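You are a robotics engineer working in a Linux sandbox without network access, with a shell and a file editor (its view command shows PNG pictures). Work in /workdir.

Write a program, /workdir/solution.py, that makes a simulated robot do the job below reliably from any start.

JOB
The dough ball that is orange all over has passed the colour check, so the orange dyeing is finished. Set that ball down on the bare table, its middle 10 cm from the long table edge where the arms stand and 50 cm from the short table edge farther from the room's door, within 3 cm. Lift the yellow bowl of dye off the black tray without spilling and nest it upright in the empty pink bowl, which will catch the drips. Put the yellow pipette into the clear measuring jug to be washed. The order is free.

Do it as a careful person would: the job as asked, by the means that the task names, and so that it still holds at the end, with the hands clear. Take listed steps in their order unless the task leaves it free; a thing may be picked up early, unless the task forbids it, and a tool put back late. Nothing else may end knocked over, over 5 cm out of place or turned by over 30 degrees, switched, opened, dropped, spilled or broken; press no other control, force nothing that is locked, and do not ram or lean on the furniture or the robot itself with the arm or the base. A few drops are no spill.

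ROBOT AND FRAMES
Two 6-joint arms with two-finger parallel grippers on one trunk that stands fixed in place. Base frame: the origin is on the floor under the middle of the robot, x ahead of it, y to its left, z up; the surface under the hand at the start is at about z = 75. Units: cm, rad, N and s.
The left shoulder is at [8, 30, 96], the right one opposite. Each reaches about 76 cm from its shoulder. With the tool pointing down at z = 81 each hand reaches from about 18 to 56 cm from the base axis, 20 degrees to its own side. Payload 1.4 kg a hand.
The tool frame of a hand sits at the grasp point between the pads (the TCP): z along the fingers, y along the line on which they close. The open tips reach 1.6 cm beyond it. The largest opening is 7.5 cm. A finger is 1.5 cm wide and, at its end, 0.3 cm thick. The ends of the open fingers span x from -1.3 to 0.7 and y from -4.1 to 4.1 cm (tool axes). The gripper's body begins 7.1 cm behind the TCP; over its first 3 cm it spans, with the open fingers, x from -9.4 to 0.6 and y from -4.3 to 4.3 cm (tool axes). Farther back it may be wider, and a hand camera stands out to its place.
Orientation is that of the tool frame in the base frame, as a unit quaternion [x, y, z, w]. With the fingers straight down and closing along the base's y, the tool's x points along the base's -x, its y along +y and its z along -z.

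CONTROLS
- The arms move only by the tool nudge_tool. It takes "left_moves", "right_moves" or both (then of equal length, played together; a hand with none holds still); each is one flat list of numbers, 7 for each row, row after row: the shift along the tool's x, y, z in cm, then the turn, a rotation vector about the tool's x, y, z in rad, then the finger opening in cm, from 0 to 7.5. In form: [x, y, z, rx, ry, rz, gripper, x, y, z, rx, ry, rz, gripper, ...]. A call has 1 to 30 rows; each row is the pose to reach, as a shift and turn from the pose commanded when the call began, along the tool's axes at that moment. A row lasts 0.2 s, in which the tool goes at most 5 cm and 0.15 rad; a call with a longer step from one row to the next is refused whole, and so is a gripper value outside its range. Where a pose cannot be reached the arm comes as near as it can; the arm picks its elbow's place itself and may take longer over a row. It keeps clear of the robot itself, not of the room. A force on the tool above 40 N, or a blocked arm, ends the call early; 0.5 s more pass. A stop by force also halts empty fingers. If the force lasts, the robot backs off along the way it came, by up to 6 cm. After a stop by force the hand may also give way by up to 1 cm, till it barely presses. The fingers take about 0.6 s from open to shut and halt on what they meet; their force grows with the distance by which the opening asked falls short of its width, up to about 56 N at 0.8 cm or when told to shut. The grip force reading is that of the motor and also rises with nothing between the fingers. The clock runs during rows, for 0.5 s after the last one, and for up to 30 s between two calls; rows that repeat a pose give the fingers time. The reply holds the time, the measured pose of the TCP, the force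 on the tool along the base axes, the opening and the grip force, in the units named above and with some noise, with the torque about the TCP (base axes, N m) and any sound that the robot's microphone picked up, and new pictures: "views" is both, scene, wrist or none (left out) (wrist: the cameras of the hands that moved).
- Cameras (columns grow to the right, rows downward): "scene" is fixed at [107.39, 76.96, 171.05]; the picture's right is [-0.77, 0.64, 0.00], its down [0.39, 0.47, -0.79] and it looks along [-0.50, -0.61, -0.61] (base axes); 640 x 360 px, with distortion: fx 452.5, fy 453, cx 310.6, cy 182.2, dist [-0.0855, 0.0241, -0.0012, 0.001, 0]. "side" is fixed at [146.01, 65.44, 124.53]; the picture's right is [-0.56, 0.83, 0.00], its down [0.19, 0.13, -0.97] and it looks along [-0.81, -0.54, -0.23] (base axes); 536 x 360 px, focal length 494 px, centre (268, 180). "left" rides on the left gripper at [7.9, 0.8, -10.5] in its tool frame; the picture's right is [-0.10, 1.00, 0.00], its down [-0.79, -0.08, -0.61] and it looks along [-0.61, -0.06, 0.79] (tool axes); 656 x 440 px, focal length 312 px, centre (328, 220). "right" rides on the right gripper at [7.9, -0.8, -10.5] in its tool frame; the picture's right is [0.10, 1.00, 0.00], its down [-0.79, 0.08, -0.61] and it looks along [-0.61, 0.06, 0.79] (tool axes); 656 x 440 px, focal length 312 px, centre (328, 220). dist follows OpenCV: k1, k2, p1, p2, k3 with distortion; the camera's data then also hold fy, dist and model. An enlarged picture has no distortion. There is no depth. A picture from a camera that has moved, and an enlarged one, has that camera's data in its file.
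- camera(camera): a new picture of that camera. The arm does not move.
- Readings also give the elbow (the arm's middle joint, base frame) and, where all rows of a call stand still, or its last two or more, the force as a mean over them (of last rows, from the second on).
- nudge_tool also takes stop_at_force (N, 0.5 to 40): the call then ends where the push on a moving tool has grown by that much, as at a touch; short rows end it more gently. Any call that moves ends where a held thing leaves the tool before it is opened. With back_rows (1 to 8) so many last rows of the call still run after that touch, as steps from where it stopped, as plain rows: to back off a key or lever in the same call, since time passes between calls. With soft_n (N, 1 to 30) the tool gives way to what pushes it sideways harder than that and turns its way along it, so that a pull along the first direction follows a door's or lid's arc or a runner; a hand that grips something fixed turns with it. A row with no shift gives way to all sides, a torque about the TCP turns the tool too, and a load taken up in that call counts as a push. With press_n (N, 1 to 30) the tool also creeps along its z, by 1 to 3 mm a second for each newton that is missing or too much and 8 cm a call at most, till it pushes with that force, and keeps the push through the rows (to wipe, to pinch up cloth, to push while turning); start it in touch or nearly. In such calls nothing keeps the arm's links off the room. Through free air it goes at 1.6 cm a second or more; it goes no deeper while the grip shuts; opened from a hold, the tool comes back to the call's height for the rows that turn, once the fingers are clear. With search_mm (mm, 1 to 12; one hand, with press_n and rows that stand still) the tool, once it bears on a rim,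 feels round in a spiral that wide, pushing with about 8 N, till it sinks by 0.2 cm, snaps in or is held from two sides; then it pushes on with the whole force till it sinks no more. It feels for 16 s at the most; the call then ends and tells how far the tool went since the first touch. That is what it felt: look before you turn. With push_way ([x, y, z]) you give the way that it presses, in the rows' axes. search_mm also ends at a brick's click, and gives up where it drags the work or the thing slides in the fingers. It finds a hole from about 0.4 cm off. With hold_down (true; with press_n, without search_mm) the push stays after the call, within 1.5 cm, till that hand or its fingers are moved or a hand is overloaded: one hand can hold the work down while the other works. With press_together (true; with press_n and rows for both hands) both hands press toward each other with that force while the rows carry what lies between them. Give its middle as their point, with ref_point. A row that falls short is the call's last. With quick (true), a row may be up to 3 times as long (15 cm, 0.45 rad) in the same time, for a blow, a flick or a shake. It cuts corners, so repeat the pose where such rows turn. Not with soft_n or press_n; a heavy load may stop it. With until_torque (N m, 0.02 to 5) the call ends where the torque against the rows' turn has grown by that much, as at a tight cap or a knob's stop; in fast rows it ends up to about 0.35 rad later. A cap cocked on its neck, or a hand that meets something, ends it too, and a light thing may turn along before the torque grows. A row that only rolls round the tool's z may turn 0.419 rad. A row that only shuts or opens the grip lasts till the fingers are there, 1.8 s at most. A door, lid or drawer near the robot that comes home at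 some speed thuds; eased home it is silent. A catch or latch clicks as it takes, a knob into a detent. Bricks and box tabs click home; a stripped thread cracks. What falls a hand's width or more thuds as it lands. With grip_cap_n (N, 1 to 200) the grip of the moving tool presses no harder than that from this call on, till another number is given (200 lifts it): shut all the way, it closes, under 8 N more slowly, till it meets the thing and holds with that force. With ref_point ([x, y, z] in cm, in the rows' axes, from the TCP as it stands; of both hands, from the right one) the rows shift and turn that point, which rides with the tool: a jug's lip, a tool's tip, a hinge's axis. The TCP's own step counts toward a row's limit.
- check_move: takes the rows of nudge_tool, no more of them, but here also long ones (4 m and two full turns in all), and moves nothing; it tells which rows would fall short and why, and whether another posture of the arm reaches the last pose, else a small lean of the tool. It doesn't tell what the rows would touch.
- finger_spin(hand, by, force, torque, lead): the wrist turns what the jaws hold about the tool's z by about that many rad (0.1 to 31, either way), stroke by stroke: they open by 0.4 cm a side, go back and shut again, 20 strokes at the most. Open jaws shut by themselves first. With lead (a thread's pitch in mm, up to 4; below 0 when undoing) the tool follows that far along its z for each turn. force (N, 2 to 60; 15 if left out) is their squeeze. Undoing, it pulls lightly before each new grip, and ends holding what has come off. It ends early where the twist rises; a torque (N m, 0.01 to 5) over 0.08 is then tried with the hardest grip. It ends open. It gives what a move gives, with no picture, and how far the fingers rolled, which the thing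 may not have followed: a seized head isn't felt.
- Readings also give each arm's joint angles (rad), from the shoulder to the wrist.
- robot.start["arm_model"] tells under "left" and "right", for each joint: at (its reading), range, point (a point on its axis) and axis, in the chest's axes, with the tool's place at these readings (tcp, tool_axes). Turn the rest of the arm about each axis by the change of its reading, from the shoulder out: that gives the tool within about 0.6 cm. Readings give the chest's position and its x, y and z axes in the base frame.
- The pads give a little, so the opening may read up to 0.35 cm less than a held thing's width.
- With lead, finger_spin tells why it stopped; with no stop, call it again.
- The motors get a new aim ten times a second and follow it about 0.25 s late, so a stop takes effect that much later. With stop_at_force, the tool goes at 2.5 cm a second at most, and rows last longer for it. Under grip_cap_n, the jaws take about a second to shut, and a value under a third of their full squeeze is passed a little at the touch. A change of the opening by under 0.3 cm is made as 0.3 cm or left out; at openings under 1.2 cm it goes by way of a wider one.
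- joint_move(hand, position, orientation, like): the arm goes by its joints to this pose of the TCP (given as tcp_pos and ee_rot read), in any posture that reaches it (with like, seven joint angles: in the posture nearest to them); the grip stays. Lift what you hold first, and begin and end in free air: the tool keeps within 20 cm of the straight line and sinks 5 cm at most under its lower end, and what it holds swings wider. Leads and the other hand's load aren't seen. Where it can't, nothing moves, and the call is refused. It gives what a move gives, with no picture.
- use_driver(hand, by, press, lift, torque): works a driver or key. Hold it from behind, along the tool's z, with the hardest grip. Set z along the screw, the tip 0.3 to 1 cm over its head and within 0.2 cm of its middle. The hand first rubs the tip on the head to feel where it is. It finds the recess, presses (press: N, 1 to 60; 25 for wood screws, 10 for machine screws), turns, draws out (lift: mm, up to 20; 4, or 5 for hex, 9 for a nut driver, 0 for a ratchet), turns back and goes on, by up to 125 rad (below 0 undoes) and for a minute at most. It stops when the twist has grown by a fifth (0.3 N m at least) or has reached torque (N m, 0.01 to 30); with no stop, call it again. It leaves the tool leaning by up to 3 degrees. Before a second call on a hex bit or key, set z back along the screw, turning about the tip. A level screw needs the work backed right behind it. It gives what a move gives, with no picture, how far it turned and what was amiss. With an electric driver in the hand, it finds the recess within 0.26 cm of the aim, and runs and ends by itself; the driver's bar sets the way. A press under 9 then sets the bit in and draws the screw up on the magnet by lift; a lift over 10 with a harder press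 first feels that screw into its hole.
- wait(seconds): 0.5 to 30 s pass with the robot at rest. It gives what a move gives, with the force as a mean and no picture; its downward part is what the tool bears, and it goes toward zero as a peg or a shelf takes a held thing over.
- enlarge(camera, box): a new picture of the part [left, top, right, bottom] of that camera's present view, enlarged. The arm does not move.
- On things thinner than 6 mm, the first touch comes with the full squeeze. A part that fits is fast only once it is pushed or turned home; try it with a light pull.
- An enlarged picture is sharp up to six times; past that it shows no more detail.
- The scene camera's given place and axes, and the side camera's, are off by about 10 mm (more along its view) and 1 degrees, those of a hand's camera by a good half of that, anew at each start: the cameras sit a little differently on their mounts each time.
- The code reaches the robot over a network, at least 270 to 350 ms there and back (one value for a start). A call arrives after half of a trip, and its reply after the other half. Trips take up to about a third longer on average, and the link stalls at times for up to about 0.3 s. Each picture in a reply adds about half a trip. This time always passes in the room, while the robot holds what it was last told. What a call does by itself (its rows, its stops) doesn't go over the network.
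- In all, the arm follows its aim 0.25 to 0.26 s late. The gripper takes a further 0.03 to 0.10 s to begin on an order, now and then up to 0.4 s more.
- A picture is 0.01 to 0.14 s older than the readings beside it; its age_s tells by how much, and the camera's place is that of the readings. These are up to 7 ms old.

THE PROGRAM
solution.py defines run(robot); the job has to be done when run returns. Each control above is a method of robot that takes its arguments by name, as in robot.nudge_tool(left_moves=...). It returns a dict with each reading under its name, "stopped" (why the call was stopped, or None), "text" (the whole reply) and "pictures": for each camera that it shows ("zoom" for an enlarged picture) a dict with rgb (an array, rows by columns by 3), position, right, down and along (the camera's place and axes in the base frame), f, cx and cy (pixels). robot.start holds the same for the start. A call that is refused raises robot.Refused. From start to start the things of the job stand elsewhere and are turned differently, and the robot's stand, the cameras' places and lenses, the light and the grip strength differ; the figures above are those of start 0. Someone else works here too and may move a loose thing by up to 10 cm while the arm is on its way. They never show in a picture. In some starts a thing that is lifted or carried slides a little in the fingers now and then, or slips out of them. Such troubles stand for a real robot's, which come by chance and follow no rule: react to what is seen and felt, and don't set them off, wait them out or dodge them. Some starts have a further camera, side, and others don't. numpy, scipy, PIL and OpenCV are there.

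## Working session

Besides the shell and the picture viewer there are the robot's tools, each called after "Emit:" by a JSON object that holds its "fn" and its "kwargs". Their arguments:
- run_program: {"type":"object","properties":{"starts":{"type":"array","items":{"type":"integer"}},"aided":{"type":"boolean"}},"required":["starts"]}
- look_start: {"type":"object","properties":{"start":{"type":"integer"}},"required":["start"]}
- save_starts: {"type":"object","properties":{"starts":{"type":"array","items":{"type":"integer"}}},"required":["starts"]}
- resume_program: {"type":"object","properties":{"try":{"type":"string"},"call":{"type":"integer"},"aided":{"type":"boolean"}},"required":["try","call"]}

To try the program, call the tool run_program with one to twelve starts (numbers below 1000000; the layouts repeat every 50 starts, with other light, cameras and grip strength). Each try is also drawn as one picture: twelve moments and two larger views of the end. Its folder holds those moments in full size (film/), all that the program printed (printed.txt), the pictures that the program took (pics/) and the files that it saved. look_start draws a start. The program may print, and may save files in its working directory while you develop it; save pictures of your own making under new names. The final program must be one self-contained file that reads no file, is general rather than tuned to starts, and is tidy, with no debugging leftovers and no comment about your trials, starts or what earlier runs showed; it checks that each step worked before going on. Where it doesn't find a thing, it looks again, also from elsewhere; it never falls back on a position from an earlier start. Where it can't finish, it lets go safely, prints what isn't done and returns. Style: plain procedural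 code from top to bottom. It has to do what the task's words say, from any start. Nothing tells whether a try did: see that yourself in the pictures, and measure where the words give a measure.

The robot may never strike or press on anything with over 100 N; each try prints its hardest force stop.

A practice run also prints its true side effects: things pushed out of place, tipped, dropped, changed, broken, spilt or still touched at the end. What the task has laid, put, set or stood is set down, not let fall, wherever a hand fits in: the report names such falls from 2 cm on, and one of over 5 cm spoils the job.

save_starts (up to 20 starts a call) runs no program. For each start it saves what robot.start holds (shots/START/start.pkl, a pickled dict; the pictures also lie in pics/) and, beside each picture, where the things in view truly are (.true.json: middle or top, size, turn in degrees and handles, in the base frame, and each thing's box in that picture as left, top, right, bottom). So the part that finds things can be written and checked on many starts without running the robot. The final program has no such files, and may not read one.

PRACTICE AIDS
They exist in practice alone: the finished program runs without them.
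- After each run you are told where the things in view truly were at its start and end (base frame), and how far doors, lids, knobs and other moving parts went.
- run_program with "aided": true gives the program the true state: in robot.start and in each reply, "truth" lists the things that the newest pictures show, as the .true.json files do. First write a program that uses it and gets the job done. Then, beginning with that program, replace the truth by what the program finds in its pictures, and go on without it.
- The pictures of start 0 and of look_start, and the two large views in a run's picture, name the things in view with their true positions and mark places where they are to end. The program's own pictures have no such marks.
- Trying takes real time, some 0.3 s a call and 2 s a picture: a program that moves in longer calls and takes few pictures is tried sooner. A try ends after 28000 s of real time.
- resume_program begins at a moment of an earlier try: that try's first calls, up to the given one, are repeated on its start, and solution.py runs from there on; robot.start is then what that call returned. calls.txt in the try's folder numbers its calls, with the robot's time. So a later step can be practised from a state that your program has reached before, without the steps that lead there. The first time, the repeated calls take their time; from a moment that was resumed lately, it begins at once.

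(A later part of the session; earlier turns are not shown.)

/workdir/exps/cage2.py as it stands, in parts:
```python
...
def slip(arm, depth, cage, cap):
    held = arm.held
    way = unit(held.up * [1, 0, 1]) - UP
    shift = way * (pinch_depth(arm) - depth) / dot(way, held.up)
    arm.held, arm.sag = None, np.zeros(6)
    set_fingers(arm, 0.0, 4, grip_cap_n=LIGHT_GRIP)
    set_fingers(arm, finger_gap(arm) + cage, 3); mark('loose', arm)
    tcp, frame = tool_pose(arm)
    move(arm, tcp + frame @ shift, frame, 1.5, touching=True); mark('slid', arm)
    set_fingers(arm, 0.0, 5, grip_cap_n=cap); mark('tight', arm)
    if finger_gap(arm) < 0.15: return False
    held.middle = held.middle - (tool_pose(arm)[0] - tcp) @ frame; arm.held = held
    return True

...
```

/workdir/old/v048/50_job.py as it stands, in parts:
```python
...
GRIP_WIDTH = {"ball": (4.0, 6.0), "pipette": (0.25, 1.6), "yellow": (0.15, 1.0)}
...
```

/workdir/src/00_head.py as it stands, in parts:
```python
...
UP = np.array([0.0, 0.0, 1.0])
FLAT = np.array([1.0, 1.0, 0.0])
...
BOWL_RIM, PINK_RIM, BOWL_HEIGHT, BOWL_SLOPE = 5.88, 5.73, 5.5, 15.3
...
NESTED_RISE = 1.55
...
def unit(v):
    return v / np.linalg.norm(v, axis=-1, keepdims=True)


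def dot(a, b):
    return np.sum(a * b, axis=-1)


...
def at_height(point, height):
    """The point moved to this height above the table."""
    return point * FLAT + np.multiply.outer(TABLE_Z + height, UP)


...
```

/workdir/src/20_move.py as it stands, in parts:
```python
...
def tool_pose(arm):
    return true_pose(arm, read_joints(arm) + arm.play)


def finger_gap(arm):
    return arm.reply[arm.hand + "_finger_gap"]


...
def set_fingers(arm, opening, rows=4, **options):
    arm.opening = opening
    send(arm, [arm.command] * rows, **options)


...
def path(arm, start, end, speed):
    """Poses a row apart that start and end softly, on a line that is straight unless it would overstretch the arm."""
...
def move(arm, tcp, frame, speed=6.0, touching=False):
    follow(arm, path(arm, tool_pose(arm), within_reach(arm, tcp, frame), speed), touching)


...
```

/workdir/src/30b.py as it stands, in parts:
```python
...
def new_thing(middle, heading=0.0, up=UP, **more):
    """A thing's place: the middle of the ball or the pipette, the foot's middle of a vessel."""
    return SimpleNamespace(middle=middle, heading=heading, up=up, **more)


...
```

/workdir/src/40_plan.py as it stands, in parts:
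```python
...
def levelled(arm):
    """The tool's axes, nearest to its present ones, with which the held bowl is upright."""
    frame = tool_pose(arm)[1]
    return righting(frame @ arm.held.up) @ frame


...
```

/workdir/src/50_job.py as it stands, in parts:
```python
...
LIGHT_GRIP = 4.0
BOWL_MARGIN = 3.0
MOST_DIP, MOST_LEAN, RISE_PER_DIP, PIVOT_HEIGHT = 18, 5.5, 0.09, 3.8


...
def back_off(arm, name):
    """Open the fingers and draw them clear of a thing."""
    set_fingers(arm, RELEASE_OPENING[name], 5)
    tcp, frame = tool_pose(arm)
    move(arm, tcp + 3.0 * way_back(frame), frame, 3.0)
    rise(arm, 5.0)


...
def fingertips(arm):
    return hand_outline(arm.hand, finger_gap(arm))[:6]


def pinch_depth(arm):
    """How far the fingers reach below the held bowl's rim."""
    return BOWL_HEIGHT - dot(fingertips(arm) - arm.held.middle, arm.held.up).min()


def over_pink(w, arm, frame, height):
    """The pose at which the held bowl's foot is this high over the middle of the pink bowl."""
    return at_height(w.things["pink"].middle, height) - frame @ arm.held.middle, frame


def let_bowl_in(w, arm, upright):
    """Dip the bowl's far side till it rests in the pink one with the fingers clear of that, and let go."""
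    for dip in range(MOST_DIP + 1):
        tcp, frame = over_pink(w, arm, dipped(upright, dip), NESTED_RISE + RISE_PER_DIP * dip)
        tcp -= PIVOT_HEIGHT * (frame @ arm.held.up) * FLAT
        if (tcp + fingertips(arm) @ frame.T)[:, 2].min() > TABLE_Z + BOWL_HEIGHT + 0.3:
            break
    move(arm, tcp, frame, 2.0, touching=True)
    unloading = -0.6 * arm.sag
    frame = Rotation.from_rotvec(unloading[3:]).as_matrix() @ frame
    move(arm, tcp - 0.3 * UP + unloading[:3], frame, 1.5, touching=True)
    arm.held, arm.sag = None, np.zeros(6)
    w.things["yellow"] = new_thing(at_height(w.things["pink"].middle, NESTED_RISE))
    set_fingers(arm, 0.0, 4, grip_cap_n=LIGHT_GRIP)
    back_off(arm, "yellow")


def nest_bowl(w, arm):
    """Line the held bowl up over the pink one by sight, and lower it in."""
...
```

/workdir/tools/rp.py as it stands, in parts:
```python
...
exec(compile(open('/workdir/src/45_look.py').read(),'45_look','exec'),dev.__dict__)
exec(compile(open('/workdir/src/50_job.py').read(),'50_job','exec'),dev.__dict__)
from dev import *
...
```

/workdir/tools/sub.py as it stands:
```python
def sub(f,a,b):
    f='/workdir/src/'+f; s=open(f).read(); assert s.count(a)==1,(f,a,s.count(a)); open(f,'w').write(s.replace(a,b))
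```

```bash
cd /workdir && cat src/00_head.py src/20_move.py src/90_dev.py
```

```text
"""Tidy up after the orange dyeing.

The pipette goes into the measuring jug, the all-orange ball onto its place on the
bare table, and the yellow bowl of dye into the pink bowl.

Both hand cameras first survey the table and are calibrated on it. Each step then looks
for its thing, plans a grasp that keeps clear of everything seen, looks again on the
way down, and is repeated until a last look shows that it is done. Where one arm cannot
reach both a thing and its place, it lays the thing down within reach of the other.

Lengths are in cm and angles in degrees. A pose is a pair: the TCP and the tool's axes.
"""
import re
from types import SimpleNamespace

import cv2
import numpy as np
from scipy.optimize import least_squares
from scipy.spatial import cKDTree
from scipy.spatial.distance import cdist
from scipy.spatial.transform import Rotation

UP = np.array([0.0, 0.0, 1.0])
FLAT = np.array([1.0, 1.0, 0.0])
TABLE_Z = 75.0

FROM_LONG_EDGE, FROM_SHORT_EDGE = 10.0, 50.0

BALL_RADIUS = 2.55
BOWL_RIM, PINK_RIM, BOWL_HEIGHT, BOWL_SLOPE = 5.88, 5.73, 5.5, 15.3
BOWL_PROFILE = [(0.0, 0.52), (0.3, 0.665), (0.9, 0.786), (2.05, 0.839), (3.2, 0.893), (4.35, 0.946), (5.5, 1.0)]
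NESTED_RISE = 1.55
JUG_FOOT, JUG_RIM, JUG_HEIGHT = 5.0, 6.0, 14.5
PIPETTE_LENGTH = 14.8
TRAY_HEIGHT, TRAY_BORDER = 4.2, 4.0
RESTING_HEIGHT = {"yellow": 0.2, "pink": 0.0, "ball": 2.55, "pipette": 0.5, "jug": 0.0}
GRIP_WIDTH = {"ball": (4.0, 6.0), "pipette": (0.25, 1.6), "yellow": (0.15, 1.0)}


# ---------------------------------------------------------------- geometry

def unit(v):
    return v / np.linalg.norm(v, axis=-1, keepdims=True)


def dot(a, b):
    return np.sum(a * b, axis=-1)


def apart(a, b):
    """The horizontal distance between points."""
    return np.linalg.norm((a - b) * FLAT, axis=-1)


def at_height(point, height):
    """The point moved to this height above the table."""
    return point * FLAT + np.multiply.outer(TABLE_Z + height, UP)


def level(angle):
    """The horizontal unit vector at this bearing."""
    a = np.radians(angle)
    return np.stack([np.cos(a), np.sin(a), np.zeros_like(a)], axis=-1)


def bearing(v):
    return np.degrees(np.arctan2(v[..., 1], v[..., 0]))


def wrapped(angle):
    return (angle + 180.0) % 360.0 - 180.0


def turn(axis, angle):
    """Rotation matrices about one axis by these angles."""
    angle = np.radians(np.asarray(angle, float))
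    vectors = angle.reshape(-1, 1) * np.asarray(axis, float)
    return Rotation.from_rotvec(vectors).as_matrix().reshape(angle.shape + (3, 3))


def righting(up):
    """The rotation that stands a slightly tilted direction upright."""
    return Rotation.from_rotvec(np.cross(up, UP)).as_matrix()


def tool_frame(heading, tilt, roll=0.0):
    """Fingers down, tilted toward the heading, and rolled about themselves."""
    return turn(UP, heading) @ turn([0, -1, 0], tilt) @ np.diag([-1.0, 1.0, -1.0]) @ turn(UP, roll)


def angle_between(frame_a, frame_b):
    return np.degrees(Rotation.from_matrix(frame_a.T @ frame_b).magnitude())


def combinations(*choices):
    return [grid.ravel().astype(float) for grid in np.meshgrid(*choices, indexing="ij")]


# ---------------------------------------------------------------- moving

FRICTION = np.array([0.22, 0.72, 0.5, 0.43, 0.35, 0.32])
BACKLASH = np.array([0.15, 0.0, 0.0, 0.0, 0.0, 0.0])
LEAST_BEND, MOST_NUDGE = 9.0, 1.5
WIDE = 7.5


class Stopped(Exception):
    """A move has ended early: the hand met something, or lost what it held."""


def read_pose(reply, hand):
    return np.array(reply[hand + "_tcp_pos"]), Rotation.from_quat(reply[hand + "_ee_rot"]).as_matrix()


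def new_arm(robot, hand):
    """An arm's state: its last reply and command, what it holds, its failed grasps and its calibration."""
    return SimpleNamespace(robot=robot, hand=hand, reply=robot.start, command=read_pose(robot.start, hand),
                           opening=WIDE, held=None, failed=[], sag=np.zeros(6), play=np.zeros(6), way=np.zeros(6),
                           error=np.zeros(6), shift=np.zeros(3), mount=np.zeros(3), balance=np.ones(3))


def read_joints(arm):
    return joints_of(arm.hand, *read_pose(arm.reply, arm.hand))[0]


def true_pose(arm, joints):
    """Where the tool really is when the motors read these angles."""
    tcp, frame = pose_of(arm.hand, joints + arm.error)
    return tcp + arm.shift, frame


def tool_pose(arm):
    return true_pose(arm, read_joints(arm) + arm.play)


def finger_gap(arm):
    return arm.reply[arm.hand + "_finger_gap"]


def holds(arm):
    """Whether the fingers are still held apart by the thing that they have taken."""
    return finger_gap(arm) > 0.7 * GRIP_WIDTH[arm.held.name][0] and "left the tool" not in (arm.reply["stopped"] or "")


def stay(arm):
    """Tell a stopped arm outright to stay where it is, so that its command is known again."""
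    arm.command = read_pose(arm.reply, arm.hand)
    tcp, frame = pose_of(arm.hand, motor_angles(arm, *tool_pose(arm), arm.sag))
    arm.robot.joint_move(hand=arm.hand, like=arm.reply[arm.hand + "_joint angles"],
                         position=tcp.tolist(), orientation=Rotation.from_matrix(frame).as_quat().tolist())
    arm.command = tcp, frame


def send(arm, commands, **options):
    """Play these commanded poses as rows."""
    for first in range(0, len(commands), 30):
        (origin, axes), before = arm.command, read_joints(arm)
        rows = [[*(axes.T @ (tcp - origin)), *Rotation.from_matrix(axes.T @ frame).as_rotvec(), arm.opening]
                for tcp, frame in commands[first:first + 30]]
        arm.reply = arm.robot.nudge_tool(**{arm.hand + "_moves": np.ravel(rows).tolist()}, **options)
        arm.command = commands[first + len(rows) - 1]
        arm.play = np.clip(arm.play + before - read_joints(arm), -BACKLASH, BACKLASH)
        fell_short = any(float(cm) > 0.5 for cm in re.findall(r"short by ([\d.]+) cm", arm.reply["text"]))
        if arm.reply["stopped"] or fell_short:
            stay(arm)
            raise Stopped(arm.reply["stopped"] or "the pose is out of reach")
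        if arm.held and not holds(arm):
            raise Stopped("the fingers are empty")


def set_fingers(arm, opening, rows=4, **options):
    arm.opening = opening
    send(arm, [arm.command] * rows, **options)


def relax(arm):
    """Stop pressing: command the pose that the tool has."""
    arm.sag, arm.way = np.zeros(6), np.zeros(6)
    send(arm, path(arm, arm.command, read_pose(arm.reply, arm.hand), 12.0))


def path(arm, start, end, speed):
    """Poses a row apart that start and end softly, on a line that is straight unless it would overstretch the arm."""
    (first, first_stretch), (last, last_stretch) = (joints_of(arm.hand, *pose) for pose in (start, end))
    swept = abs(last[0] - first[0]) + abs(np.sum(last[1:4] - first[1:4])) + np.abs(last[4:] - first[4:]).sum()
    count = int(1.5 * max(np.linalg.norm(end[0] - start[0]) / (0.2 * speed), swept / min(6.0, 0.7 * speed))) + 2
    time = np.arange(1, count + 1) / count
    share = (time * time * (3 - 2 * time))[:, None]
    tcp = start[0] + share * (end[0] - start[0])
    frame = np.array([pose_of(arm.hand, joints)[1] for joints in first + share * (last - first)])
    excess = joints_of(arm.hand, tcp, frame)[1] - max(first_stretch, last_stretch, EASY_STRETCH)
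    return list(zip(tcp - excess.clip(min=0)[:, None] * level(heading_to(arm.hand, tcp)), frame))


def motor_angles(arm, tcp, frame, sag):
    """The angles to ask of the motors for this pose, if the tool sags by this shift and turn."""
    frame = Rotation.from_rotvec(sag[3:]).as_matrix() @ frame
    angles = joints_of(arm.hand, tcp + sag[:3] - arm.shift, frame)[0] - arm.error
    return angles + max(angles[2] + LEAST_BEND, 0.0) * np.array([0.0, 0.5, -1.0, 0.5, 0.0, 0.0])


def follow(arm, poses, touching=False):
    """Go through these poses, leading each joint by what friction holds it back, and learn the sag."""
    at = motor_angles(arm, *tool_pose(arm), arm.sag)
    lead, commands = joints_of(arm.hand, *arm.command)[0] - at, []
    for pose in poses:
        goal = motor_angles(arm, *pose, arm.sag)
        moving = np.abs(goal - at) > 0.1
        arm.way = np.where(moving, np.sign(goal - at), arm.way)
        wanted = np.where(moving, arm.way * (FRICTION + BACKLASH), lead.clip(-MOST_NUDGE, MOST_NUDGE))
        at, lead = np.where(moving, goal, at), lead + (wanted - lead).clip(-MOST_NUDGE, MOST_NUDGE)
        commands.append(pose_of(arm.hand, at + lead))
    send(arm, commands + commands[-1:] * 2)
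    if not touching:
        tcp, frame = tool_pose(arm)
        short = np.concatenate([poses[-1][0] - tcp, Rotation.from_matrix(poses[-1][1] @ frame.T).as_rotvec()])
        most = np.repeat([2.0, 0.06], 3)
        arm.sag = np.clip(arm.sag + 0.6 * short, -most, most)


def within_reach(arm, tcp, frame):
    """The pose, drawn toward the arm's base as far as it takes to reach it."""
    nearer = tcp - np.arange(0, 30, 0.25)[:, None] * level(heading_to(arm.hand, tcp))
    return nearer[np.argmax(reach_margin(arm, nearer, frame[None].repeat(len(nearer), axis=0)) > 0)], frame


def move(arm, tcp, frame, speed=6.0, touching=False):
    follow(arm, path(arm, tool_pose(arm), within_reach(arm, tcp, frame), speed), touching)


def settle(arm, tcp, frame, speed=5.0):
    """Go straight to a pose, then nudge each joint by what it is still off."""
    if np.linalg.norm(tool_pose(arm)[0] - tcp) > 1.0:
        move(arm, tcp, frame, speed)
    for boldness in (0.7, 0.55, 0.4, 0.4, 0.4, 0.4):
        at = tool_pose(arm)[0]
        if np.linalg.norm(at - tcp) < 0.3:
            break
        off = motor_angles(arm, tcp, frame, np.zeros(6)) - motor_angles(arm, *tool_pose(arm), np.zeros(6))
        off = np.where(np.abs(off) > 0.1, off.clip(-MOST_NUDGE, MOST_NUDGE), 0.0)
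        before, arm.way = arm.way, np.where(off, np.sign(off), arm.way)
        command = joints_of(arm.hand, *arm.command)[0] + off + boldness * (arm.way - before) * (FRICTION + BACKLASH)
        send(arm, path(arm, arm.command, pose_of(arm.hand, command), 3.0))
        if np.linalg.norm(at - tcp) > 1.2 and np.linalg.norm(tool_pose(arm)[0] - at) < 0.25:
            arm.failed.append((tcp, frame))
            raise Stopped("the hand is blocked")


def rise(arm, height, speed=6.0):
    tcp, frame = tool_pose(arm)
    move(arm, tcp + height * UP, frame, speed)


def clearance(arm, poses, things):
    """The room that the hand, and what it holds, has at each of these poses."""
    tcp, frame = (np.array(part) for part in zip(*poses))
    free = room(arm, tcp, frame, max(arm.opening, finger_gap(arm)), things)
    if arm.held:
        points = placed(arm.held.outline, tcp, frame)
        free = np.min([free, gap_to(things, points), points[..., 2].min(axis=1) - TABLE_Z], axis=0)
    return free


def travel(arm, tcp, frame, things, speed=14.0, margin=2.0):
    """Go to a pose: straight if the way is clear by this margin, else over the lowest height that is."""
    ends = [tool_pose(arm), within_reach(arm, tcp, frame)]
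    tight = clearance(arm, ends, things)
    for z in np.arange(min(p[2] for p, _ in ends), TABLE_Z + 35, 1.0):
        stops = [within_reach(arm, p + max(z - p[2], 0) * UP, f) for p, f in ends]
        way = path(arm, *stops, 6.0)
        wanted = (tight + 0.3 * cdist([p for p, _ in way], [p for p, _ in ends])).min(axis=1).clip(max=margin)
        if (clearance(arm, way, things) > wanted - 0.2).all():
            break
    stops = ends[:1] + [stop for stop, (p, _) in zip(stops, ends) if z > p[2] + 0.1] + ends[1:]
    follow(arm, [pose for a, b in zip(stops, stops[1:]) for pose in path(arm, a, b, speed)])


def lookout(hand, heading, distance, height, tilt):
    return arm_base(hand) + distance * level(heading) + (TABLE_Z + height) * UP, tool_frame(heading, tilt)


def resting_pose(arm):
    return lookout(arm.hand, 20 * SIDE[arm.hand], 26, 24, 10)


def park(arm, things):
    if np.linalg.norm(tool_pose(arm)[0] - resting_pose(arm)[0]) > 3:
        travel(arm, *resting_pose(arm), things)


# ---------------------------------------------------------------- development wrapper
import pickle, sys, time, traceback
SPY = None
class Spy:
    def __init__(s, robot):
        s.r = robot; s.start = robot.start; s.Refused = robot.Refused; s.n = 0; s.keep = []; s.log = open('log.txt', 'w'); s.t = {}; s.w = None
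        pickle.dump(dict(robot.start), open('start.pkl', 'wb')); s.note(robot.start)
    def say(s, *a):
        s.log.write(' '.join(str(np.round(x, 2)) if isinstance(x, (np.ndarray, float)) else str(x) for x in a) + '\n'); s.log.flush()
    def note(s, r):
        for t in r.get('truth', []):
            n = t['name']; c = np.array(t['centre'], float)
            if n == 'plastic bowl': n = 'yellow' if t['size'][0] > 11.75 else 'pink'
            if n not in ('yellow', 'pink', 'all-orange dough ball', 'yellow pipette', 'measuring jug') or c[1] > 55: continue
            if n not in s.t or np.linalg.norm(s.t[n] - c) > 0.25: s.say('      TRUE', n, c, t.get('yaw'), t.get('tilt') or ''); s.t[n] = c
    def __getattr__(s, name):
        def call(**kw):
            chain = '>'.join(f.name for f in traceback.extract_stack()[:-1] if f.filename.endswith('solution.py') and f.name not in ('run', 'send', 'follow', 'g', 'guarded', 'carry_out', '<listcomp>', 'look', 'spied_follow'))
            r = getattr(s.r, name)(**kw); s.n += 1
            hand = 'left' if 'left_moves' in kw or kw.get('camera') == 'left' else 'right'
            if name == 'nudge_tool':
                rows = np.reshape(kw[hand + '_moves'], (-1, 7)); P, R = read_pose(r, hand); q, D = joints_of(hand, P, R)
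                extra = [l for l in r['text'].split('\n') if not l.startswith(('time', 'left_', 'right_', 'chest', 'left joints', 'right joints', 'stopped'))]
                s.say(s.n, r['time'], hand[0], chain, len(rows), P.round(1), 'D%.1f' % D, 't%.0f' % np.degrees(np.arccos(-R[2, 2])), 'r%.0f' % q[5], 'F', np.round(r[hand + '_force']).astype(int), 'gap', r[hand + '_finger_gap'], r[hand + '_grasp_force'], r['stopped'] or '', extra or '')
            else: s.say(s.n, r.get('time'), name, kw.get('camera'), chain)
            s.note(r)
            if r.get('pictures'):
                arm = [a for a in s.w.arms if a.hand == hand][0]
                s.keep.append(dict({k: v for k, v in r.items() if k != 'pictures'}, n=s.n, chain=chain, play=arm.play.copy(), things={k: (v.middle, v.heading) for k, v in s.w.things.items()}, held=arm.held and vars(arm.held).copy(), pictures={c: {k: v for k, v in p.items() if k != 'rgb'} for c, p in r['pictures'].items()}))
            return r
        return call
_run, _follow = run, follow
def spied_follow(arm, poses, touching=False):
    _follow(arm, poses, touching); P, R = tool_pose(arm)
    if np.linalg.norm(P - poses[-1][0]) > 0.35 or touching: SPY.say('         miss', (P - poses[-1][0]).round(1), '%.1f' % angle_between(R, poses[-1][1]), 'sag', arm.sag[:3].round(1))
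follow = spied_follow
_settle = settle
def settle(arm, tcp, frame, *a):
    _settle(arm, tcp, frame, *a); P, R = tool_pose(arm); SPY.say('         settled', (P - tcp).round(2), '%.1f' % angle_between(R, frame), 'at', P)
def _brief(p):
    if not isinstance(p, SimpleNamespace): return p if not isinstance(p, np.ndarray) else 'frame'
    return ' '.join('%s=%s' % (k, v.hand if k == 'arm' else np.round(v, 2)) for k, v in vars(p).items() if k in ('arm', 'tcp', 'score', 'place', 'turn', 'middle', 'cover', 'fill') or k == 'heading' and v)
def _spy_on(name):
    f = globals()[name]
    def g(*a, **k):
        if name == 'survey': SPY.w = a[0]
        w = SPY.w; t = time.process_time(); before = dict(w.things); p = f(*a, **k)
        if name == 'survey':
            SPY.say('   SURVEY %.0fs' % (time.process_time() - t), w.table and w.target, *[x.error.round(1) for x in w.arms])
            pickle.dump(([(x.mount, x.error, x.balance, x.shift) for x in w.arms], w.table, w.clutter), open('survey.pkl', 'wb'))
        elif name == 'see': SPY.say('   SEE', a[2], p) if not p else None
        elif name == 'look_at_held_bowl': SPY.say('   HELD', a[0].held.middle, 'foot', tool_pose(a[0])[0] + tool_pose(a[0])[1] @ a[0].held.middle, 'tilt', np.degrees(tool_pose(a[0])[1] @ a[0].held.up)[:2], 'depth', pinch_depth(a[0]))
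        else: SPY.say('   ' + name.upper(), _brief(p))
        if name == 'note_nested': SPY.say('      lean', np.degrees(w.things['yellow'].up[:2]), 'centre', w.things['yellow'].middle + 2.75 * w.things['yellow'].up, 'pink', w.things['pink'].middle)
        if name in ('survey', 'see'):
            for n, v in w.things.items():
                if before.get(n) is not v: SPY.say('   SEEN' if name != 'see' or n == a[2] else '   MOVED', n, _brief(v))
        return p
    globals()[name] = g
for _n in ('plan_ball', 'plan_bowl', 'plan_washing', 'plan_relaying', 'plan_insertion', 'plan_nesting', 'survey', 'see', 'in_jug', 'look_at_held_bowl', 'pipette_done', 'ball_done', 'bowl_done', 'note_nested', 'plan_straightening'): _spy_on(_n)
STEPS = [(a, b, globals()[c.__name__]) for a, b, c in STEPS]
def _checkpoint(name):
    f = globals()[name]
    def g(w, *a):
        keep = w.robot
        w.robot = None
        for arm in w.arms: arm.robot = None
        start = {k: v for k, v in keep.start.items() if k != 'pictures'}
        start['pictures'] = {c: {k: v for k, v in p.items() if k != 'rgb'} for c, p in keep.start['pictures'].items()}
        pickle.dump((w, a, start, SPY.n), open('cp_%s_%d.pkl' % (name, SPY.n), 'wb'))
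        w.robot = keep
        for arm in w.arms: arm.robot = keep
        return f(w, *a)
    globals()[name] = g
for _n in ('let_bowl_in', 'nest_bowl', 'handle_bowl', 'handle_ball', 'handle_pipette'): _checkpoint(_n)
STEPS = [(a, globals()[b.__name__], c) for a, b, c in STEPS]
STATE = None
def run(robot):
    global SPY
    np.set_printoptions(suppress=True); SPY = Spy(robot)
    try:
        if not STATE: return _run(SPY)
        import base64, zlib
        now = robot.start.get('time') or robot.wait(seconds=0.5)['time'] - 0.8; key = min(STATE[1], key=lambda t: abs(t - now))
        w, a, SPY.start, SPY.n = pickle.loads(zlib.decompress(base64.b64decode(STATE[1][key]))); w.robot = SPY; SPY.w = w
        for arm in w.arms: arm.robot = SPY
        SPY.say('   PLAN_BOWL resumed')
        guarded(w, lambda w: globals()[STATE[0]](w, *a), None)
        if STATE[2]:
            for words, handle, done in STEPS: print(words, not carry_out(w, handle, done))
    finally: pickle.dump(SPY.keep, open('log.pkl', 'wb'))
```

```bash
cd /workdir && cat src/40_plan.py src/45_look.py; cat exps/multi.py exps/v0.py exps/c1.py
```

```text
# ---------------------------------------------------------------- planning

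LEAST_EASE, ENOUGH_EASE = 0.6, 2.0
HOVER, FAR_LOOK = 7.0, 9.0
NEAR_LOOK = {"ball": 4.2, "pipette": 4.2, "yellow": 5.6}
PIPETTE_OPENING, BOWL_OPENING = 3.0, 3.0
DEEP_PINCH, SAFE_PINCH = 3.5, 2.5


def obstacles(w, *left_out):
    """All that stands on the table, but for the named things."""
    return cKDTree(np.vstack([w.clutter] + [outline_of(name, thing) for name, thing in w.things.items()
                                            if name not in left_out]))


def table_spots(w, step):
    """A grid over the part of the table that lies before the robot."""
    inward, along = combinations(np.arange(4.0, 24.0, step), np.arange(-36.0, 36.0, step))
    along -= dot(w.table.corner, w.table.along)
    return w.table.corner + inward[:, None] * w.table.inward + along[:, None] * w.table.along


def options(**columns):
    return SimpleNamespace(**columns)


def ball_grasps(arm, middle):
    swerve, tilt = combinations(np.arange(-60, 61, 10), np.arange(10, 51, 5))
    frame = tool_frame(heading_to(arm.hand, middle) + swerve, tilt)
    return options(tcp=middle - frame @ [-0.3, 0.0, 0.3], frame=frame, opening=WIDE,
                   cost=0.012 * tilt + 0.003 * abs(swerve))


def bowl_grasps(arm, middle):
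    """Deep pinches of the near rim, the fingers along the wall and the middle of their pads square on it."""
    swerve, extra, lean, roll = combinations(np.arange(-90, 91, 15), [0, 4, 8, 12], np.arange(-40, 41, 10), [-90, 90])
    heading = heading_to(arm.hand, middle) + swerve
    frame = tool_frame(heading, BOWL_SLOPE + extra, roll) @ turn([0, 1, 0], lean)
    rim = middle + BOWL_HEIGHT * UP - (BOWL_RIM - 0.2) * level(heading)
    pads = rim + DEEP_PINCH / 2 * tool_frame(heading, BOWL_SLOPE)[..., 2]
    return options(tcp=pads - frame @ [-0.3, 0.0, 1.6 - DEEP_PINCH / 2], frame=frame, opening=BOWL_OPENING,
                   cost=0.05 * extra + 0.012 * abs(lean) + 0.001 * abs(swerve))


def dipped(frame, angle):
    """The tool's axes, tipped so that the far side of the bowl in its pinch goes down by this angle."""
    return turn(unit(np.cross(UP, frame[2, 1] * frame[:, 1])), angle) @ frame


def levelled(arm):
    """The tool's axes, nearest to its present ones, with which the held bowl is upright."""
    frame = tool_pose(arm)[1]
    return righting(frame @ arm.held.up) @ frame


def stem_poses(hand, point, heading, tilt, lean):
    """Fingertips on the table astride the stem, tilted along it toward the heading and leaning across it."""
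    frame = turn(UP, heading) @ turn([1, 0, 0], lean) @ tool_frame(180, -tilt)
    tips = placed(hand_outline(hand, 0.8)[:6], np.zeros((len(frame), 3)), frame)
    return at_height(point - frame @ [-0.4, 0.0, 1.2], -tips[..., 2].min(axis=1)), frame


def carrying_grasps(arm, pipette):
    """Grasps of the pipette's stem near its balance point."""
    flip, tilt, lean = combinations([0, 180], np.arange(-50, 31, 5), [-10, -5, 0, 5, 10])
    tcp, frame = stem_poses(arm.hand, pipette.middle, pipette.heading + flip, tilt, lean)
    return options(tcp=tcp, frame=frame, opening=PIPETTE_OPENING, cost=(tilt / 45) ** 2 + 0.05 * abs(lean))


def hanging_grasps(arm, middle, heading, tilt, lean):
    """Grasps near the pipette's thin end, from which the bulb hangs down once the hand is tilted."""
    tcp, frame = stem_poses(arm.hand, middle - 3.6 * level(heading), heading, tilt, lean)
    return options(tcp=tcp, frame=frame, opening=PIPETTE_OPENING, cost=0.04 * (35 - tilt) + 0.05 * abs(lean))


def way_back(frame):
    """The direction in which the hand comes to a thing and leaves it."""
    return unit(UP - frame[..., 2])


def grasp_ease(arm, grasps, things):
    """The ease of each grasp and of the ways to and from it; a grasp like a failed one counts less."""
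    ways = (0.0, HOVER / 2 * UP, HOVER * UP, FAR_LOOK * way_back(grasps.frame))
    poses = [(grasps.tcp + way, grasps.frame) for way in ways]
    ease = np.minimum(ease_of(arm, poses, grasps.opening, things), ENOUGH_EASE)
    for tcp, frame in arm.failed:
        ease -= 0.4 * ((apart(grasps.tcp, tcp) < 2.0) & (angle_between(frame, grasps.frame) < 12))
    return ease


def plan_transfer(w, arm, name, grasps, places, things):
    """The best pair of a grasp and a place for this arm, or None if no pair will do."""
    thing, spin = w.things[name], turn(UP, places.turn)
    take, plan = grasp_ease(arm, grasps, things), None
    for i in np.argsort(grasps.cost - take):
        if take[i] < LEAST_EASE or plan and take[i] - grasps.cost[i] - places.cost.min() < plan.score + 0.1:
            continue
        puts = options(tcp=places.middle + spin @ (grasps.tcp[i] - thing.middle), frame=spin @ grasps.frame[i],
                       opening=grasps.opening)
        ease = np.minimum(grasp_ease(arm, puts, things), take[i])
        score = ease - grasps.cost[i] - places.cost
        j = np.argmax(np.where(ease < LEAST_EASE, -np.inf, score))
        if ease[j] >= LEAST_EASE and (plan is None or score[j] > plan.score):
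            plan = SimpleNamespace(arm=arm, thing=thing, tcp=grasps.tcp[i], frame=grasps.frame[i], score=score[j],
                                   opening=grasps.opening, place=places.middle[j], turn=places.turn[j])
    return plan


def round_places(middles, cost=0.0):
    """Places for a round thing, which may be set down turned any way."""
    middles = np.atleast_2d(middles)
    index, angle = combinations(np.arange(len(middles)), np.arange(-90, 91, 15))
    index = index.astype(int)
    return options(middle=middles[index], turn=angle, cost=np.resize(cost, len(middles))[index] + 0.002 * abs(angle))


def plan_ball(w):
    """Straight to the ball's place if an arm reaches both with ease, else to a free spot nearer to that place."""
    ball, things = w.things["ball"], obstacles(w, "ball")
    goal = at_height(w.target, 0.93 * BALL_RADIUS)
    spots = at_height(table_spots(w, 3.0), 0.93 * BALL_RADIUS)
    spots = spots[(gap_to(things, at_height(spots, 1.0)[:, None]) > 3.9) & (inside_edge(w, spots) > 6)]
    spots = spots[apart(spots, goal) < apart(ball.middle, goal) - 8]
    cost = np.maximum(0.04 * np.max([apart(spots, arm_base(hand)) for hand in SIDE], axis=0) - 1.0, 1.0)
    best = np.argsort(cost)[:12]
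    places = round_places(np.vstack([goal, spots[best]]), np.append(0.0, cost[best]))
    return best_of(plan_transfer(w, arm, "ball", ball_grasps(arm, ball.middle), places, things) for arm in w.arms)


def plan_bowl(w):
    places = round_places(w.things["pink"].middle + NESTED_RISE * UP)
    things = obstacles(w, "yellow", "pink")
    return best_of(plan_transfer(w, arm, "yellow", bowl_grasps(arm, w.things["yellow"].middle), places, things)
                   for arm in w.arms)


def plan_straightening(w, arm):
    """Where the shut fingertips meet the high rim of the leaning bowl, and where that rim belongs; or None."""
    bowl, high = w.things["yellow"], bearing(-w.things["yellow"].up)
    flip, swerve, tilt, lean = combinations([0, 180], np.arange(-40, 41, 20),
                                            np.arange(-20, 21, 10), np.arange(-30, 31, 10))
    frame = tool_frame(high + flip + swerve, tilt) @ turn([1, 0, 0], lean)
    rim, tips = BOWL_HEIGHT * UP + (BOWL_RIM - 0.15) * level(high), frame @ [-0.15, 0.0, 1.6]
    raised = bowl.middle + rim @ righting(bowl.up) - tips
    seated = at_height(w.things["pink"].middle, NESTED_RISE) + rim - tips
    ease = grasp_ease(arm, options(tcp=seated, frame=frame, opening=0.0), obstacles(w, "yellow", "pink"))
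    score = np.where(ease < LEAST_EASE, -np.inf, ease - 0.03 * abs(tilt) - 0.015 * abs(lean) - 0.01 * abs(swerve))
    i = np.argmax(score)
    plan = SimpleNamespace(arm=arm, raised=raised[i], seated=seated[i], frame=frame[i], score=score[i])
    return plan if ease[i] >= LEAST_EASE else None


def plan_nesting(w, arm):
    """The turn of the hand, as near as may be to its present one, with which the held bowl goes into the pink one."""
    angle = np.arange(-120, 121, 5.0)
    frame = turn(UP, angle) @ levelled(arm)
    tcp = at_height(w.things["pink"].middle, NESTED_RISE) - frame @ arm.held.middle
    ease = grasp_ease(arm, options(tcp=tcp, frame=frame, opening=BOWL_OPENING), obstacles(w, "pink"))
    return frame[np.argmax(ease - 0.004 * abs(angle))] if ease.max() > 0.3 else None


def plan_insertion(w, arm, end, axis):
    """How to stand a held pipette in the jug, given its lower end and its axis in tool axes."""
    jug, things = w.things["jug"].middle, obstacles(w, "pipette")
    swerve, tilt, ahead, short = combinations(np.arange(-20, 21, 10), np.arange(25, 76, 5),
                                              np.arange(-4, 3.1), [0, 0.7, 1.4, 2.5])
    heading = heading_to(arm.hand, jug) + swerve
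    frame = tool_frame(heading, tilt)
    low = at_height(jug + ahead[:, None] * level(heading), 0.6 + short)
    tcp = low - frame @ end
    ease = ease_of(arm, [(tcp, frame)], 2.4, things)
    wall = np.minimum(JUG_RIM - apart(low - PIPETTE_LENGTH * frame @ axis, jug), JUG_FOOT - abs(ahead)) - 0.6
    ease = np.minimum(ease, wall)
    score = np.minimum(ease, 1.8) - 0.3 * short - 0.002 * abs(swerve) + 0.5 * (frame @ axis)[:, 2]
    for i in np.argsort(-score)[:60]:
        frames = tool_frame(heading[i], tilt[i] + np.arange(0, 46, 5))
        above = at_height(jug + min(ahead[i], 0) / 2 * level(heading[i]), JUG_HEIGHT + 2.5) - frames @ end
        for k in np.flatnonzero((reach_margin(arm, above, frames) > 0.5) & (ease[i] > LEAST_EASE)):
            way = [np.array(part) for part in zip(*path(arm, (above[k], frames[k]), (tcp[i], frame[i]), 12.0))]
            if room(arm, *way, 2.4, things).min() > ease[i] - 0.3 and reach_margin(arm, *way).min() > 0:
                return SimpleNamespace(above=(above[k], frames[k]), inside=(tcp[i], frame[i]), score=score[i])
    return None


def plan_washing(w, arm):
    """A grasp of the pipette with which this arm can stand it in the jug."""
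    pipette = w.things["pipette"]
    tilt, lean = combinations([25, 30, 35], [-10, -5, 0, 5, 10])
    grasps = hanging_grasps(arm, pipette.middle, np.full(len(tilt), pipette.heading), tilt, lean)
    ease = grasp_ease(arm, grasps, obstacles(w, "pipette"))
    i = np.argmax(np.where(ease < 1.0, -np.inf, ease - grasps.cost))
    axis = level(pipette.heading)
    end = (pipette.middle + PIPETTE_LENGTH / 2 * axis - grasps.tcp[i]) @ grasps.frame[i]
    if ease[i] < 1.0 or plan_insertion(w, arm, end, axis @ grasps.frame[i]) is None:
        return None
    return SimpleNamespace(arm=arm, thing=pipette, tcp=grasps.tcp[i], frame=grasps.frame[i],
                           opening=grasps.opening, end=end, axis=axis @ grasps.frame[i])


def plan_relaying(w, washer):
    """How to lay the pipette where the washing arm can take it the right way."""
    pipette, things = w.things["pipette"], obstacles(w, "pipette")
    spots = table_spots(w, 2.0)
    index, heading = combinations(np.arange(len(spots)), np.arange(0, 360, 10))
    middle = at_height(spots[index.astype(int)], pipette.middle[2] - TABLE_Z)
    body = middle[:, None] + np.linspace(-0.5, 0.5, 9)[:, None] * PIPETTE_LENGTH * level(heading)[:, None]
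    free = np.minimum(gap_to(things, body) - 1.0, inside_edge(w, body).min(axis=1))
    middle, heading, free = middle[free > 1.2], heading[free > 1.2], free[free > 1.2]
    ease = grasp_ease(washer, hanging_grasps(washer, middle, heading, np.full(len(heading), 25.0), 0 * heading), things)
    cost = 0.02 * apart(middle, pipette.middle) - 0.5 * np.minimum(free, 3.0) - ease
    good = [i for i in np.argsort(cost) if ease[i] > 1.5][:150]
    if not good:
        return None
    places = options(middle=middle[good], turn=wrapped(heading[good] - pipette.heading), cost=cost[good])
    return best_of(plan_transfer(w, arm, "pipette", carrying_grasps(arm, pipette), places, things) for arm in w.arms)


# ---------------------------------------------------------------- looking around

NAMES = ("jug", "yellow", "pink", "ball", "pipette")
VANTAGES = {"left": [(10, 27, 25, 8), (-30, 32, 27, 10), (-22, 44, 25, 15), (5, 42, 25, 15)],
            "right": [(0, 27, 27, 8), (35, 32, 27, 10), (25, 44, 25, 15), (-5, 42, 25, 15),
                      (-45, 42, 25, 15), (-35, 28, 25, 10)]}
NEAR, AFAR = 14.0, 34.0


def survey(w):
    """Look over the table with both hands, calibrate on it, and note all that is on it; tell whether its edges show."""
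    views = []
    for arm in w.arms:
        rise(arm, 9.0, 10.0)
    for swerve in (0, -10):
        for arm in w.arms:
            for heading, *rest in VANTAGES[arm.hand]:
                move(arm, *lookout(arm.hand, heading + swerve, *rest), 14.0)
                views.append(look(arm))
            move(arm, *resting_pose(arm), 14.0)
            own = [view for view in views if view.arm is arm]
            calibrate_mount(arm, own)
            calibrate_colours(arm, own)
        views = [developed(view) for view in views]
        for reach in (10.0, 1.5):
            calibrate_joints(w.arms, views, reach)
        w.table = find_table(views)
        for name in NAMES:
            thing = find_jug(views) if name == "jug" else best_of([find(w, view, name) for view in views])
            if thing:
                w.things[name] = thing
        if w.table and len(w.things) == len(NAMES):
            break
    if w.table:
        w.target = w.table.corner + FROM_LONG_EDGE * w.table.inward + FROM_SHORT_EDGE * w.table.along
        w.clutter = find_clutter(w, views)
    return w.table is not None


def see(w, arm, name, view=None):
    """Note where the named thing shows, and whatever else has been moved; tell whether that thing shows."""
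    view = view or look(arm)
    for holder in w.arms:
        if holder.held:
            tcp, frame = tool_pose(holder)
            view.hidden |= grown(filled(view, project(view, tcp + holder.held.outline @ frame.T)), 8)
    shows = False
    for other in NAMES:
        thing = find(w, view, other) if other == name or other in w.things else None
        if thing and (other == name or thing.score > 0.6 and 2.5 < apart(thing.middle, w.things[other].middle) < 13):
            w.things[other] = thing
            shows |= other == name
    return shows


def by_nearness(w, point):
    return sorted(w.arms, key=lambda arm: apart(point, arm_base(arm.hand)))


def other_arm(w, arm):
    return next(other for other in w.arms if other is not arm)


def make_way(w, arm):
    """Get the other arm out of this one's way."""
    park(other_arm(w, arm), obstacles(w))


def face(w, arm, point, standoff):
    """Bring a hand's camera to bear on a point, the hand about this far short of it."""
    distance = apart(point, arm_base(arm.hand))
    out = np.clip(distance - standoff, 24.0, 48.0)
    extra = np.clip(distance - out - NEAR, 0.0, 25.0)
    pose = lookout(arm.hand, heading_to(arm.hand, point), out, 21 + 0.25 * extra, 12 + 0.6 * extra)
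    if not arm.held:
        arm.opening = WIDE
    travel(arm, *pose, obstacles(w), 10.0 if arm.held else 14.0)


def watch(w, busy, name):
    """Look at a thing with the arm that is not busy with it, from a safe distance."""
    arm = other_arm(w, busy)
    face(w, arm, w.things[name].middle, AFAR)
    return see(w, arm, name)


def look_for(w, name):
    """Look for a thing where it last was, with either hand, and then all over the table."""
    for arm in by_nearness(w, w.things[name].middle) if name in w.things else []:
        make_way(w, arm)
        face(w, arm, w.things[name].middle, NEAR)
        if see(w, arm, name):
            return True
    for arm in w.arms:
        make_way(w, arm)
        arm.opening = WIDE
        for vantage in VANTAGES[arm.hand]:
            travel(arm, *lookout(arm.hand, *vantage), obstacles(w))
            if see(w, arm, name):
                return True
    return False



TRIALS = 9
def truth_pair():
    out = {}
    for t in SPY.last.get('truth', []):
        if t['name'] == 'plastic bowl' and t['centre'][1] < 55: out['Y' if t['size'][0] > 11.75 else 'P'] = (np.array(t['centre'], float), t['yaw'], t.get('tilt', 0))
    return out
_note = Spy.note
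def note(s, r):
    s.last = r; _note(s, r)
Spy.note = note
def reporting(name):
    f = globals()[name]
    def g(w, *a):
        T0 = truth_pair(); r = f(w, *a); T2 = truth_pair()
        try: SPY.say('TRIAL', name, SPY.n, 'shift %.1f' % apart(T2['P'][0], T0['P'][0]), 'yaw %.0f' % wrapped(T2['P'][1] - T0['P'][1]), 'end %.1f t%d' % (T2['Y'][0][2], T2['Y'][2]))
        except KeyError: SPY.say('TRIAL', name, 'unseen')
        return r
    globals()[name] = g
reporting('let_bowl_in'); reporting('straighten_bowl')
def unnest(w, home):
    arm = w.arms[0]; make_way(w, arm)
    globals()["DEEP_PINCH"] = 1.35; g = bowl_grasps(arm, at_height(w.things["yellow"].middle, NESTED_RISE)); globals()["DEEP_PINCH"] = 3.5
    plan = plan_transfer(w, arm, 'yellow', g, round_places(home), obstacles(w, 'yellow', 'pink'))
    if not plan: return False
    arm.opening = BOWL_OPENING
    travel(arm, plan.tcp + 4 * UP, plan.frame, obstacles(w)); settle(arm, plan.tcp, plan.frame, 3.0)
    if not grip(w, 'yellow', arm, plan.tcp, plan.frame): return False
    lift_bowl(arm)
    if truth_pair()['P'][0][2] > 78.5:
        SPY.say('TRIAL stuck'); P, R = arm.held.put_back; move(arm, P - 0.3 * UP, R, 2.0, touching=True); relax(arm); note_let_go(w, arm); back_off(arm, 'yellow'); arm.failed.append((plan.tcp, plan.frame)); return False
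    rise(arm, 4.0, 3.0); look_at_held_bowl(arm)
    frame = turn(UP, plan.turn) @ levelled(arm)
    set_down(w, arm, home - frame @ arm.held.middle, frame, 6.0)
    return True
def _run(robot):
    w = SimpleNamespace(robot=robot, arms=[new_arm(robot, hand) for hand in SIDE], things={}, table=None, clutter=None, ball_set_down=False, bowl_dropped=False)
    survey(w)
    carry_out(w, handle_ball, ball_done)
    home = w.things['yellow'].middle.copy()
    for k in range(TRIALS):
        SPY.k = k; w.arms[0].failed = []
        if not carry_out(w, handle_bowl, bowl_done) or w.bowl_dropped or k == TRIALS - 1: break
        if not any(guarded(w, lambda w: bowl_done(w) and unnest(w, home), False) for _ in range(3)): break
    SPY.say('TRIAL dropped' if w.bowl_dropped else 'TRIAL fin')

TRIALS = 6
VARIANTS = {'c.25/4': (0.25, 4.0), 'c.25/15': (0.25, 15.0)}
```

```bash
cd /workdir && ls runs | sed 's/_.*//' | uniq -c | tail -25; for n in 050 051 052 053 054 055 056; do echo $n $(cat runs/${n}_*/log.txt 2>/dev/null | grep -c '^TRIAL let_bowl_in'); done; ls runs/067*; cat tools/summ.py; cat tools/sub.py
```

```text
     12 043
      1 044
      8 045
     12 046
      1 047
     12 048
      8 049
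      8 050
      1 051
      1 052
      1 053
     10 054
      1 055
     12 056
     12 057
      1 058
      1 059
      1 060
      1 061
      1 062
      2 063
     12 064
      1 065
      1 066
      4 067
050 0
051 0
052 0
053 0
054 64
055 0
056 0
runs/067_start450:
calls.txt
cp_handle_bowl_24.pkl
cp_nest_bowl_41.pkl
film
film.png
log.pkl
log.txt
pics
printed.txt
solution.py
start.pkl
survey.pkl

runs/067_start453:
calls.txt
cp_handle_bowl_24.pkl
cp_nest_bowl_41.pkl
film
film.png
log.pkl
log.txt
pics
printed.txt
solution.py
start.pkl
survey.pkl

runs/067_start459:
calls.txt
cp_handle_bowl_24.pkl
cp_nest_bowl_43.pkl
film
film.png
log.pkl
log.txt
pics
printed.txt
solution.py
start.pkl
survey.pkl

runs/067_start483:
calls.txt
cp_handle_bowl_24.pkl
cp_nest_bowl_41.pkl
film
film.png
log.pkl
log.txt
pics
printed.txt
solution.py
start.pkl
survey.pkl
import sys,re,glob,numpy as np
np.set_printoptions(precision=1,suppress=True,linewidth=200)
def vec(s): return np.array([float(x) for x in s.split()])
NM={'all-orange dough ball':'ball','yellow pipette':'pipette','measuring jug':'jug'}
for d in sorted(glob.glob('/workdir/runs/%s_*'%sys.argv[1])):
    T={};T0={};errs={};out=[];sett=[];tilt=0;calls=0;fmax=0
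    for l in open(d+'/log.txt'):
        m=re.match(r'\s+TRUE (.*?) \[(.*?)\] (\S+) ?(\S*)',l)
        if m:
            n=NM.get(m[1],m[1]); T[n]=vec(m[2]); T0.setdefault(n,T[n])
            if n=='jug': T[n]=T[n]-1.5*np.array([np.cos(np.radians(float(m[3]))),np.sin(np.radians(float(m[3]))),0])
            if n=='yellow' and m[4]: tilt=max(tilt,float(m[4]))
        m=re.match(r'\s+(SEEN|MOVED) (\w+) middle=\[(.*?)\]',l)
        if m and m[2] in T: errs.setdefault(m[2],[]).append(np.linalg.norm((vec(m[3])-T[m[2]])[:2]))
        if m and m[1]=='MOVED': out.append('MOVED '+m[2])
        m=re.match(r'\s+SURVEY (\S+) \[(.*?)\]',l)
        if m and 'ball' in T0: out.append('target%s'%(vec(m[2])-T0['ball']-[-13,-42,0])[:2])
        m=re.match(r'\s+settled \[(.*?)\]',l)
        if m: sett.append(np.linalg.norm(vec(m[1])))
        m=re.match(r'\s+SEE (\w+) False',l)
        if m and not last.endswith('nest_bowl>look_at_held_bowl\n'): out.append('no-'+m[1])
        m=re.match(r'\s+PLAN_(\w+) (.*)',l)
        if m and m[1] in('BALL','BOWL','RELAYING','WASHING') : out.append(m[1][:4].lower()+':'+(m[2][4]+(re.search(r'score=(\S+)',m[2])[1] if 'score' in m[2] else '') if m[2].startswith('arm') else '-'))
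        if m and m[1] in('NESTING','INSERTION') and m[2].strip()=='None': out.append('NO-'+m[1])
        if 'IN_JUG False' in l: out.append('not-in-jug')
        if 'stopped' in l: out.append('STOP(%s)'%l.split()[3].replace('handle_',''))
        if 'out of reach' in l: out.append('REACH')
        if 'grip>back_off>set_f' in l: out.append('MISSED')
        if re.match(r'\d',l): last=l
    print(d.split('/')[-1],' '.join(out),'| err',' '.join('%s%.1f'%(k[:3],max(v)) for k,v in errs.items()),'| settle %.2f'%max(sett+[0]),'tilt',tilt,'pink moved',(T['pink']-T0['pink'])[:2] if T else '','yz',T['yellow'][2] if T else '')
def sub(f,a,b):
    f='/workdir/src/'+f; s=open(f).read(); assert s.count(a)==1,(f,a,s.count(a)); open(f,'w').write(s.replace(a,b))
```

```bash
cd /workdir && mkdir -p old/v057 && cp src/* old/v057/ && python3 - <<'E'
import sys; sys.path.insert(0,'tools')
from sub import sub
sub('50_job.py','''BOWL_MARGIN = 3.0
''','''BOWL_MARGIN = 3.0
RIM_PINCH, FINGER_SLACK = 1.1, 0.25
''')
sub('50_job.py','''def let_bowl_in(w, arm, upright):
    """Dip the bowl's far side till it rests in the pink one with the fingers clear of that, and let go."""
''','''def shift_to_rim(arm):
    """Slide the loosened fingers up the resting bowl's wall and pinch its very rim; tell whether they have it."""
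    held, arm.held, arm.sag = arm.held, None, np.zeros(6)
    way = unit(held.up * FLAT[[0, 2, 1]]) - UP
    shift = way * (pinch_depth(arm, held) - RIM_PINCH) / dot(way, held.up)
    set_fingers(arm, 0.0, 4, grip_cap_n=LIGHT_GRIP)
    set_fingers(arm, finger_gap(arm) + FINGER_SLACK, 3)
    tcp, frame = tool_pose(arm)
    move(arm, tcp + frame @ shift, frame, 1.5, touching=True)
    set_fingers(arm, 0.0, 5, grip_cap_n=LIGHT_GRIP)
    if finger_gap(arm) > GRIP_WIDTH["yellow"][0]:
        held.middle = held.middle - (tool_pose(arm)[0] - tcp) @ frame
        arm.held = held
    return arm.held is not None


def let_bowl_in(w, arm, upright):
    """Dip the bowl's far side till it rests in the pink one, then take it by the rim and lower it the rest."""
''')
sub('50_job.py','''    arm.held, arm.sag = None, np.zeros(6)
    w.things["yellow"] = new_thing(at_height(w.things["pink"].middle, NESTED_RISE))
    set_fingers(arm, 0.0, 4, grip_cap_n=LIGHT_GRIP)
    back_off(arm, "yellow")
''','''    w.things["yellow"] = new_thing(at_height(w.things["pink"].middle, NESTED_RISE))
    if shift_to_rim(arm):
        seated, arm.held = over_pink(w, arm, levelled(arm), NESTED_RISE + 0.25), None
        move(arm, *seated, 1.2, touching=True)
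    back_off(arm, "yellow")
''')
sub('50_job.py','''def pinch_depth(arm):
    """How far the fingers reach below the held bowl's rim."""
    return BOWL_HEIGHT - dot(fingertips(arm) - arm.held.middle, arm.held.up).min()
''','''def pinch_depth(arm):
    """How far the fingers reach below the held bowl's rim."""
    return BOWL_HEIGHT - dot(fingertips(arm) - arm.held.middle, arm.held.up).min()
''')
sub('50_job.py','''    held, arm.held, arm.sag = arm.held, None, np.zeros(6)
    way = unit(held.up * FLAT[[0, 2, 1]]) - UP
    shift = way * (pinch_depth(arm, held) - RIM_PINCH) / dot(way, held.up)
''','''    held = arm.held
    way = unit(held.up * [1.0, 0.0, 1.0]) - [0.0, 0.0, 1.0]
    shift = way * (pinch_depth(arm) - RIM_PINCH) / dot(way, held.up)
    arm.held, arm.sag = None, np.zeros(6)
''')
E
sed -n '/^def shift_to_rim/,/^def nest_bowl/p' src/50_job.py; for d in runs/054_*; do echo $d $(grep -c '^TRIAL let_bowl_in' $d/log.txt) $(tail -1 $d/calls.txt | cut -c1-60); done; grep -h '^TRIAL' runs/054_*/log.txt | awk '{print $2}' | sort | uniq -c
```

```text
def shift_to_rim(arm):
    """Slide the loosened fingers up the resting bowl's wall and pinch its very rim; tell whether they have it."""
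    held = arm.held
    way = unit(held.up * [1.0, 0.0, 1.0]) - [0.0, 0.0, 1.0]
    shift = way * (pinch_depth(arm) - RIM_PINCH) / dot(way, held.up)
    arm.held, arm.sag = None, np.zeros(6)
    set_fingers(arm, 0.0, 4, grip_cap_n=LIGHT_GRIP)
    set_fingers(arm, finger_gap(arm) + FINGER_SLACK, 3)
    tcp, frame = tool_pose(arm)
    move(arm, tcp + frame @ shift, frame, 1.5, touching=True)
    set_fingers(arm, 0.0, 5, grip_cap_n=LIGHT_GRIP)
    if finger_gap(arm) > GRIP_WIDTH["yellow"][0]:
        held.middle = held.middle - (tool_pose(arm)[0] - tcp) @ frame
        arm.held = held
    return arm.held is not None


def let_bowl_in(w, arm, upright):
    """Dip the bowl's far side till it rests in the pink one, then take it by the rim and lower it the rest."""
    for dip in range(MOST_DIP + 1):
        tcp, frame = over_pink(w, arm, dipped(upright, dip), NESTED_RISE + RISE_PER_DIP * dip)
        tcp -= PIVOT_HEIGHT * (frame @ arm.held.up) * FLAT
        if (tcp + fingertips(arm) @ frame.T)[:, 2].min() > TABLE_Z + BOWL_HEIGHT + 0.3:
            break
    move(arm, tcp, frame, 2.0, touching=True)
    unloading = -0.6 * arm.sag
    frame = Rotation.from_rotvec(unloading[3:]).as_matrix() @ frame
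    move(arm, tcp - 0.3 * UP + unloading[:3], frame, 1.5, touching=True)
    w.things["yellow"] = new_thing(at_height(w.things["pink"].middle, NESTED_RISE))
    if shift_to_rim(arm):
        seated, arm.held = over_pink(w, arm, levelled(arm), NESTED_RISE + 0.25), None
        move(arm, *seated, 1.2, touching=True)
    back_off(arm, "yellow")


def nest_bowl(w, arm):
runs/054_start100 9 582 1616.8 s camera
runs/054_start102 3 223 614.8 s camera
runs/054_start104 5 390 1059.2 s camera
runs/054_start106 6 589 1663.6 s nudge_tool
runs/054_start110 9 608 1626.5 s camera
runs/054_start112 2 165 455.0 s camera
runs/054_start119 9 590 1595.8 s camera
runs/054_start129 9 573 1558.9 s camera
runs/054_start135 9 598 1651.7 s camera
runs/054_start157 3 280 773.8 s camera
      4 dropped
      6 fin
     64 let_bowl_in
     47 straighten_bowl
     13 stuck
```

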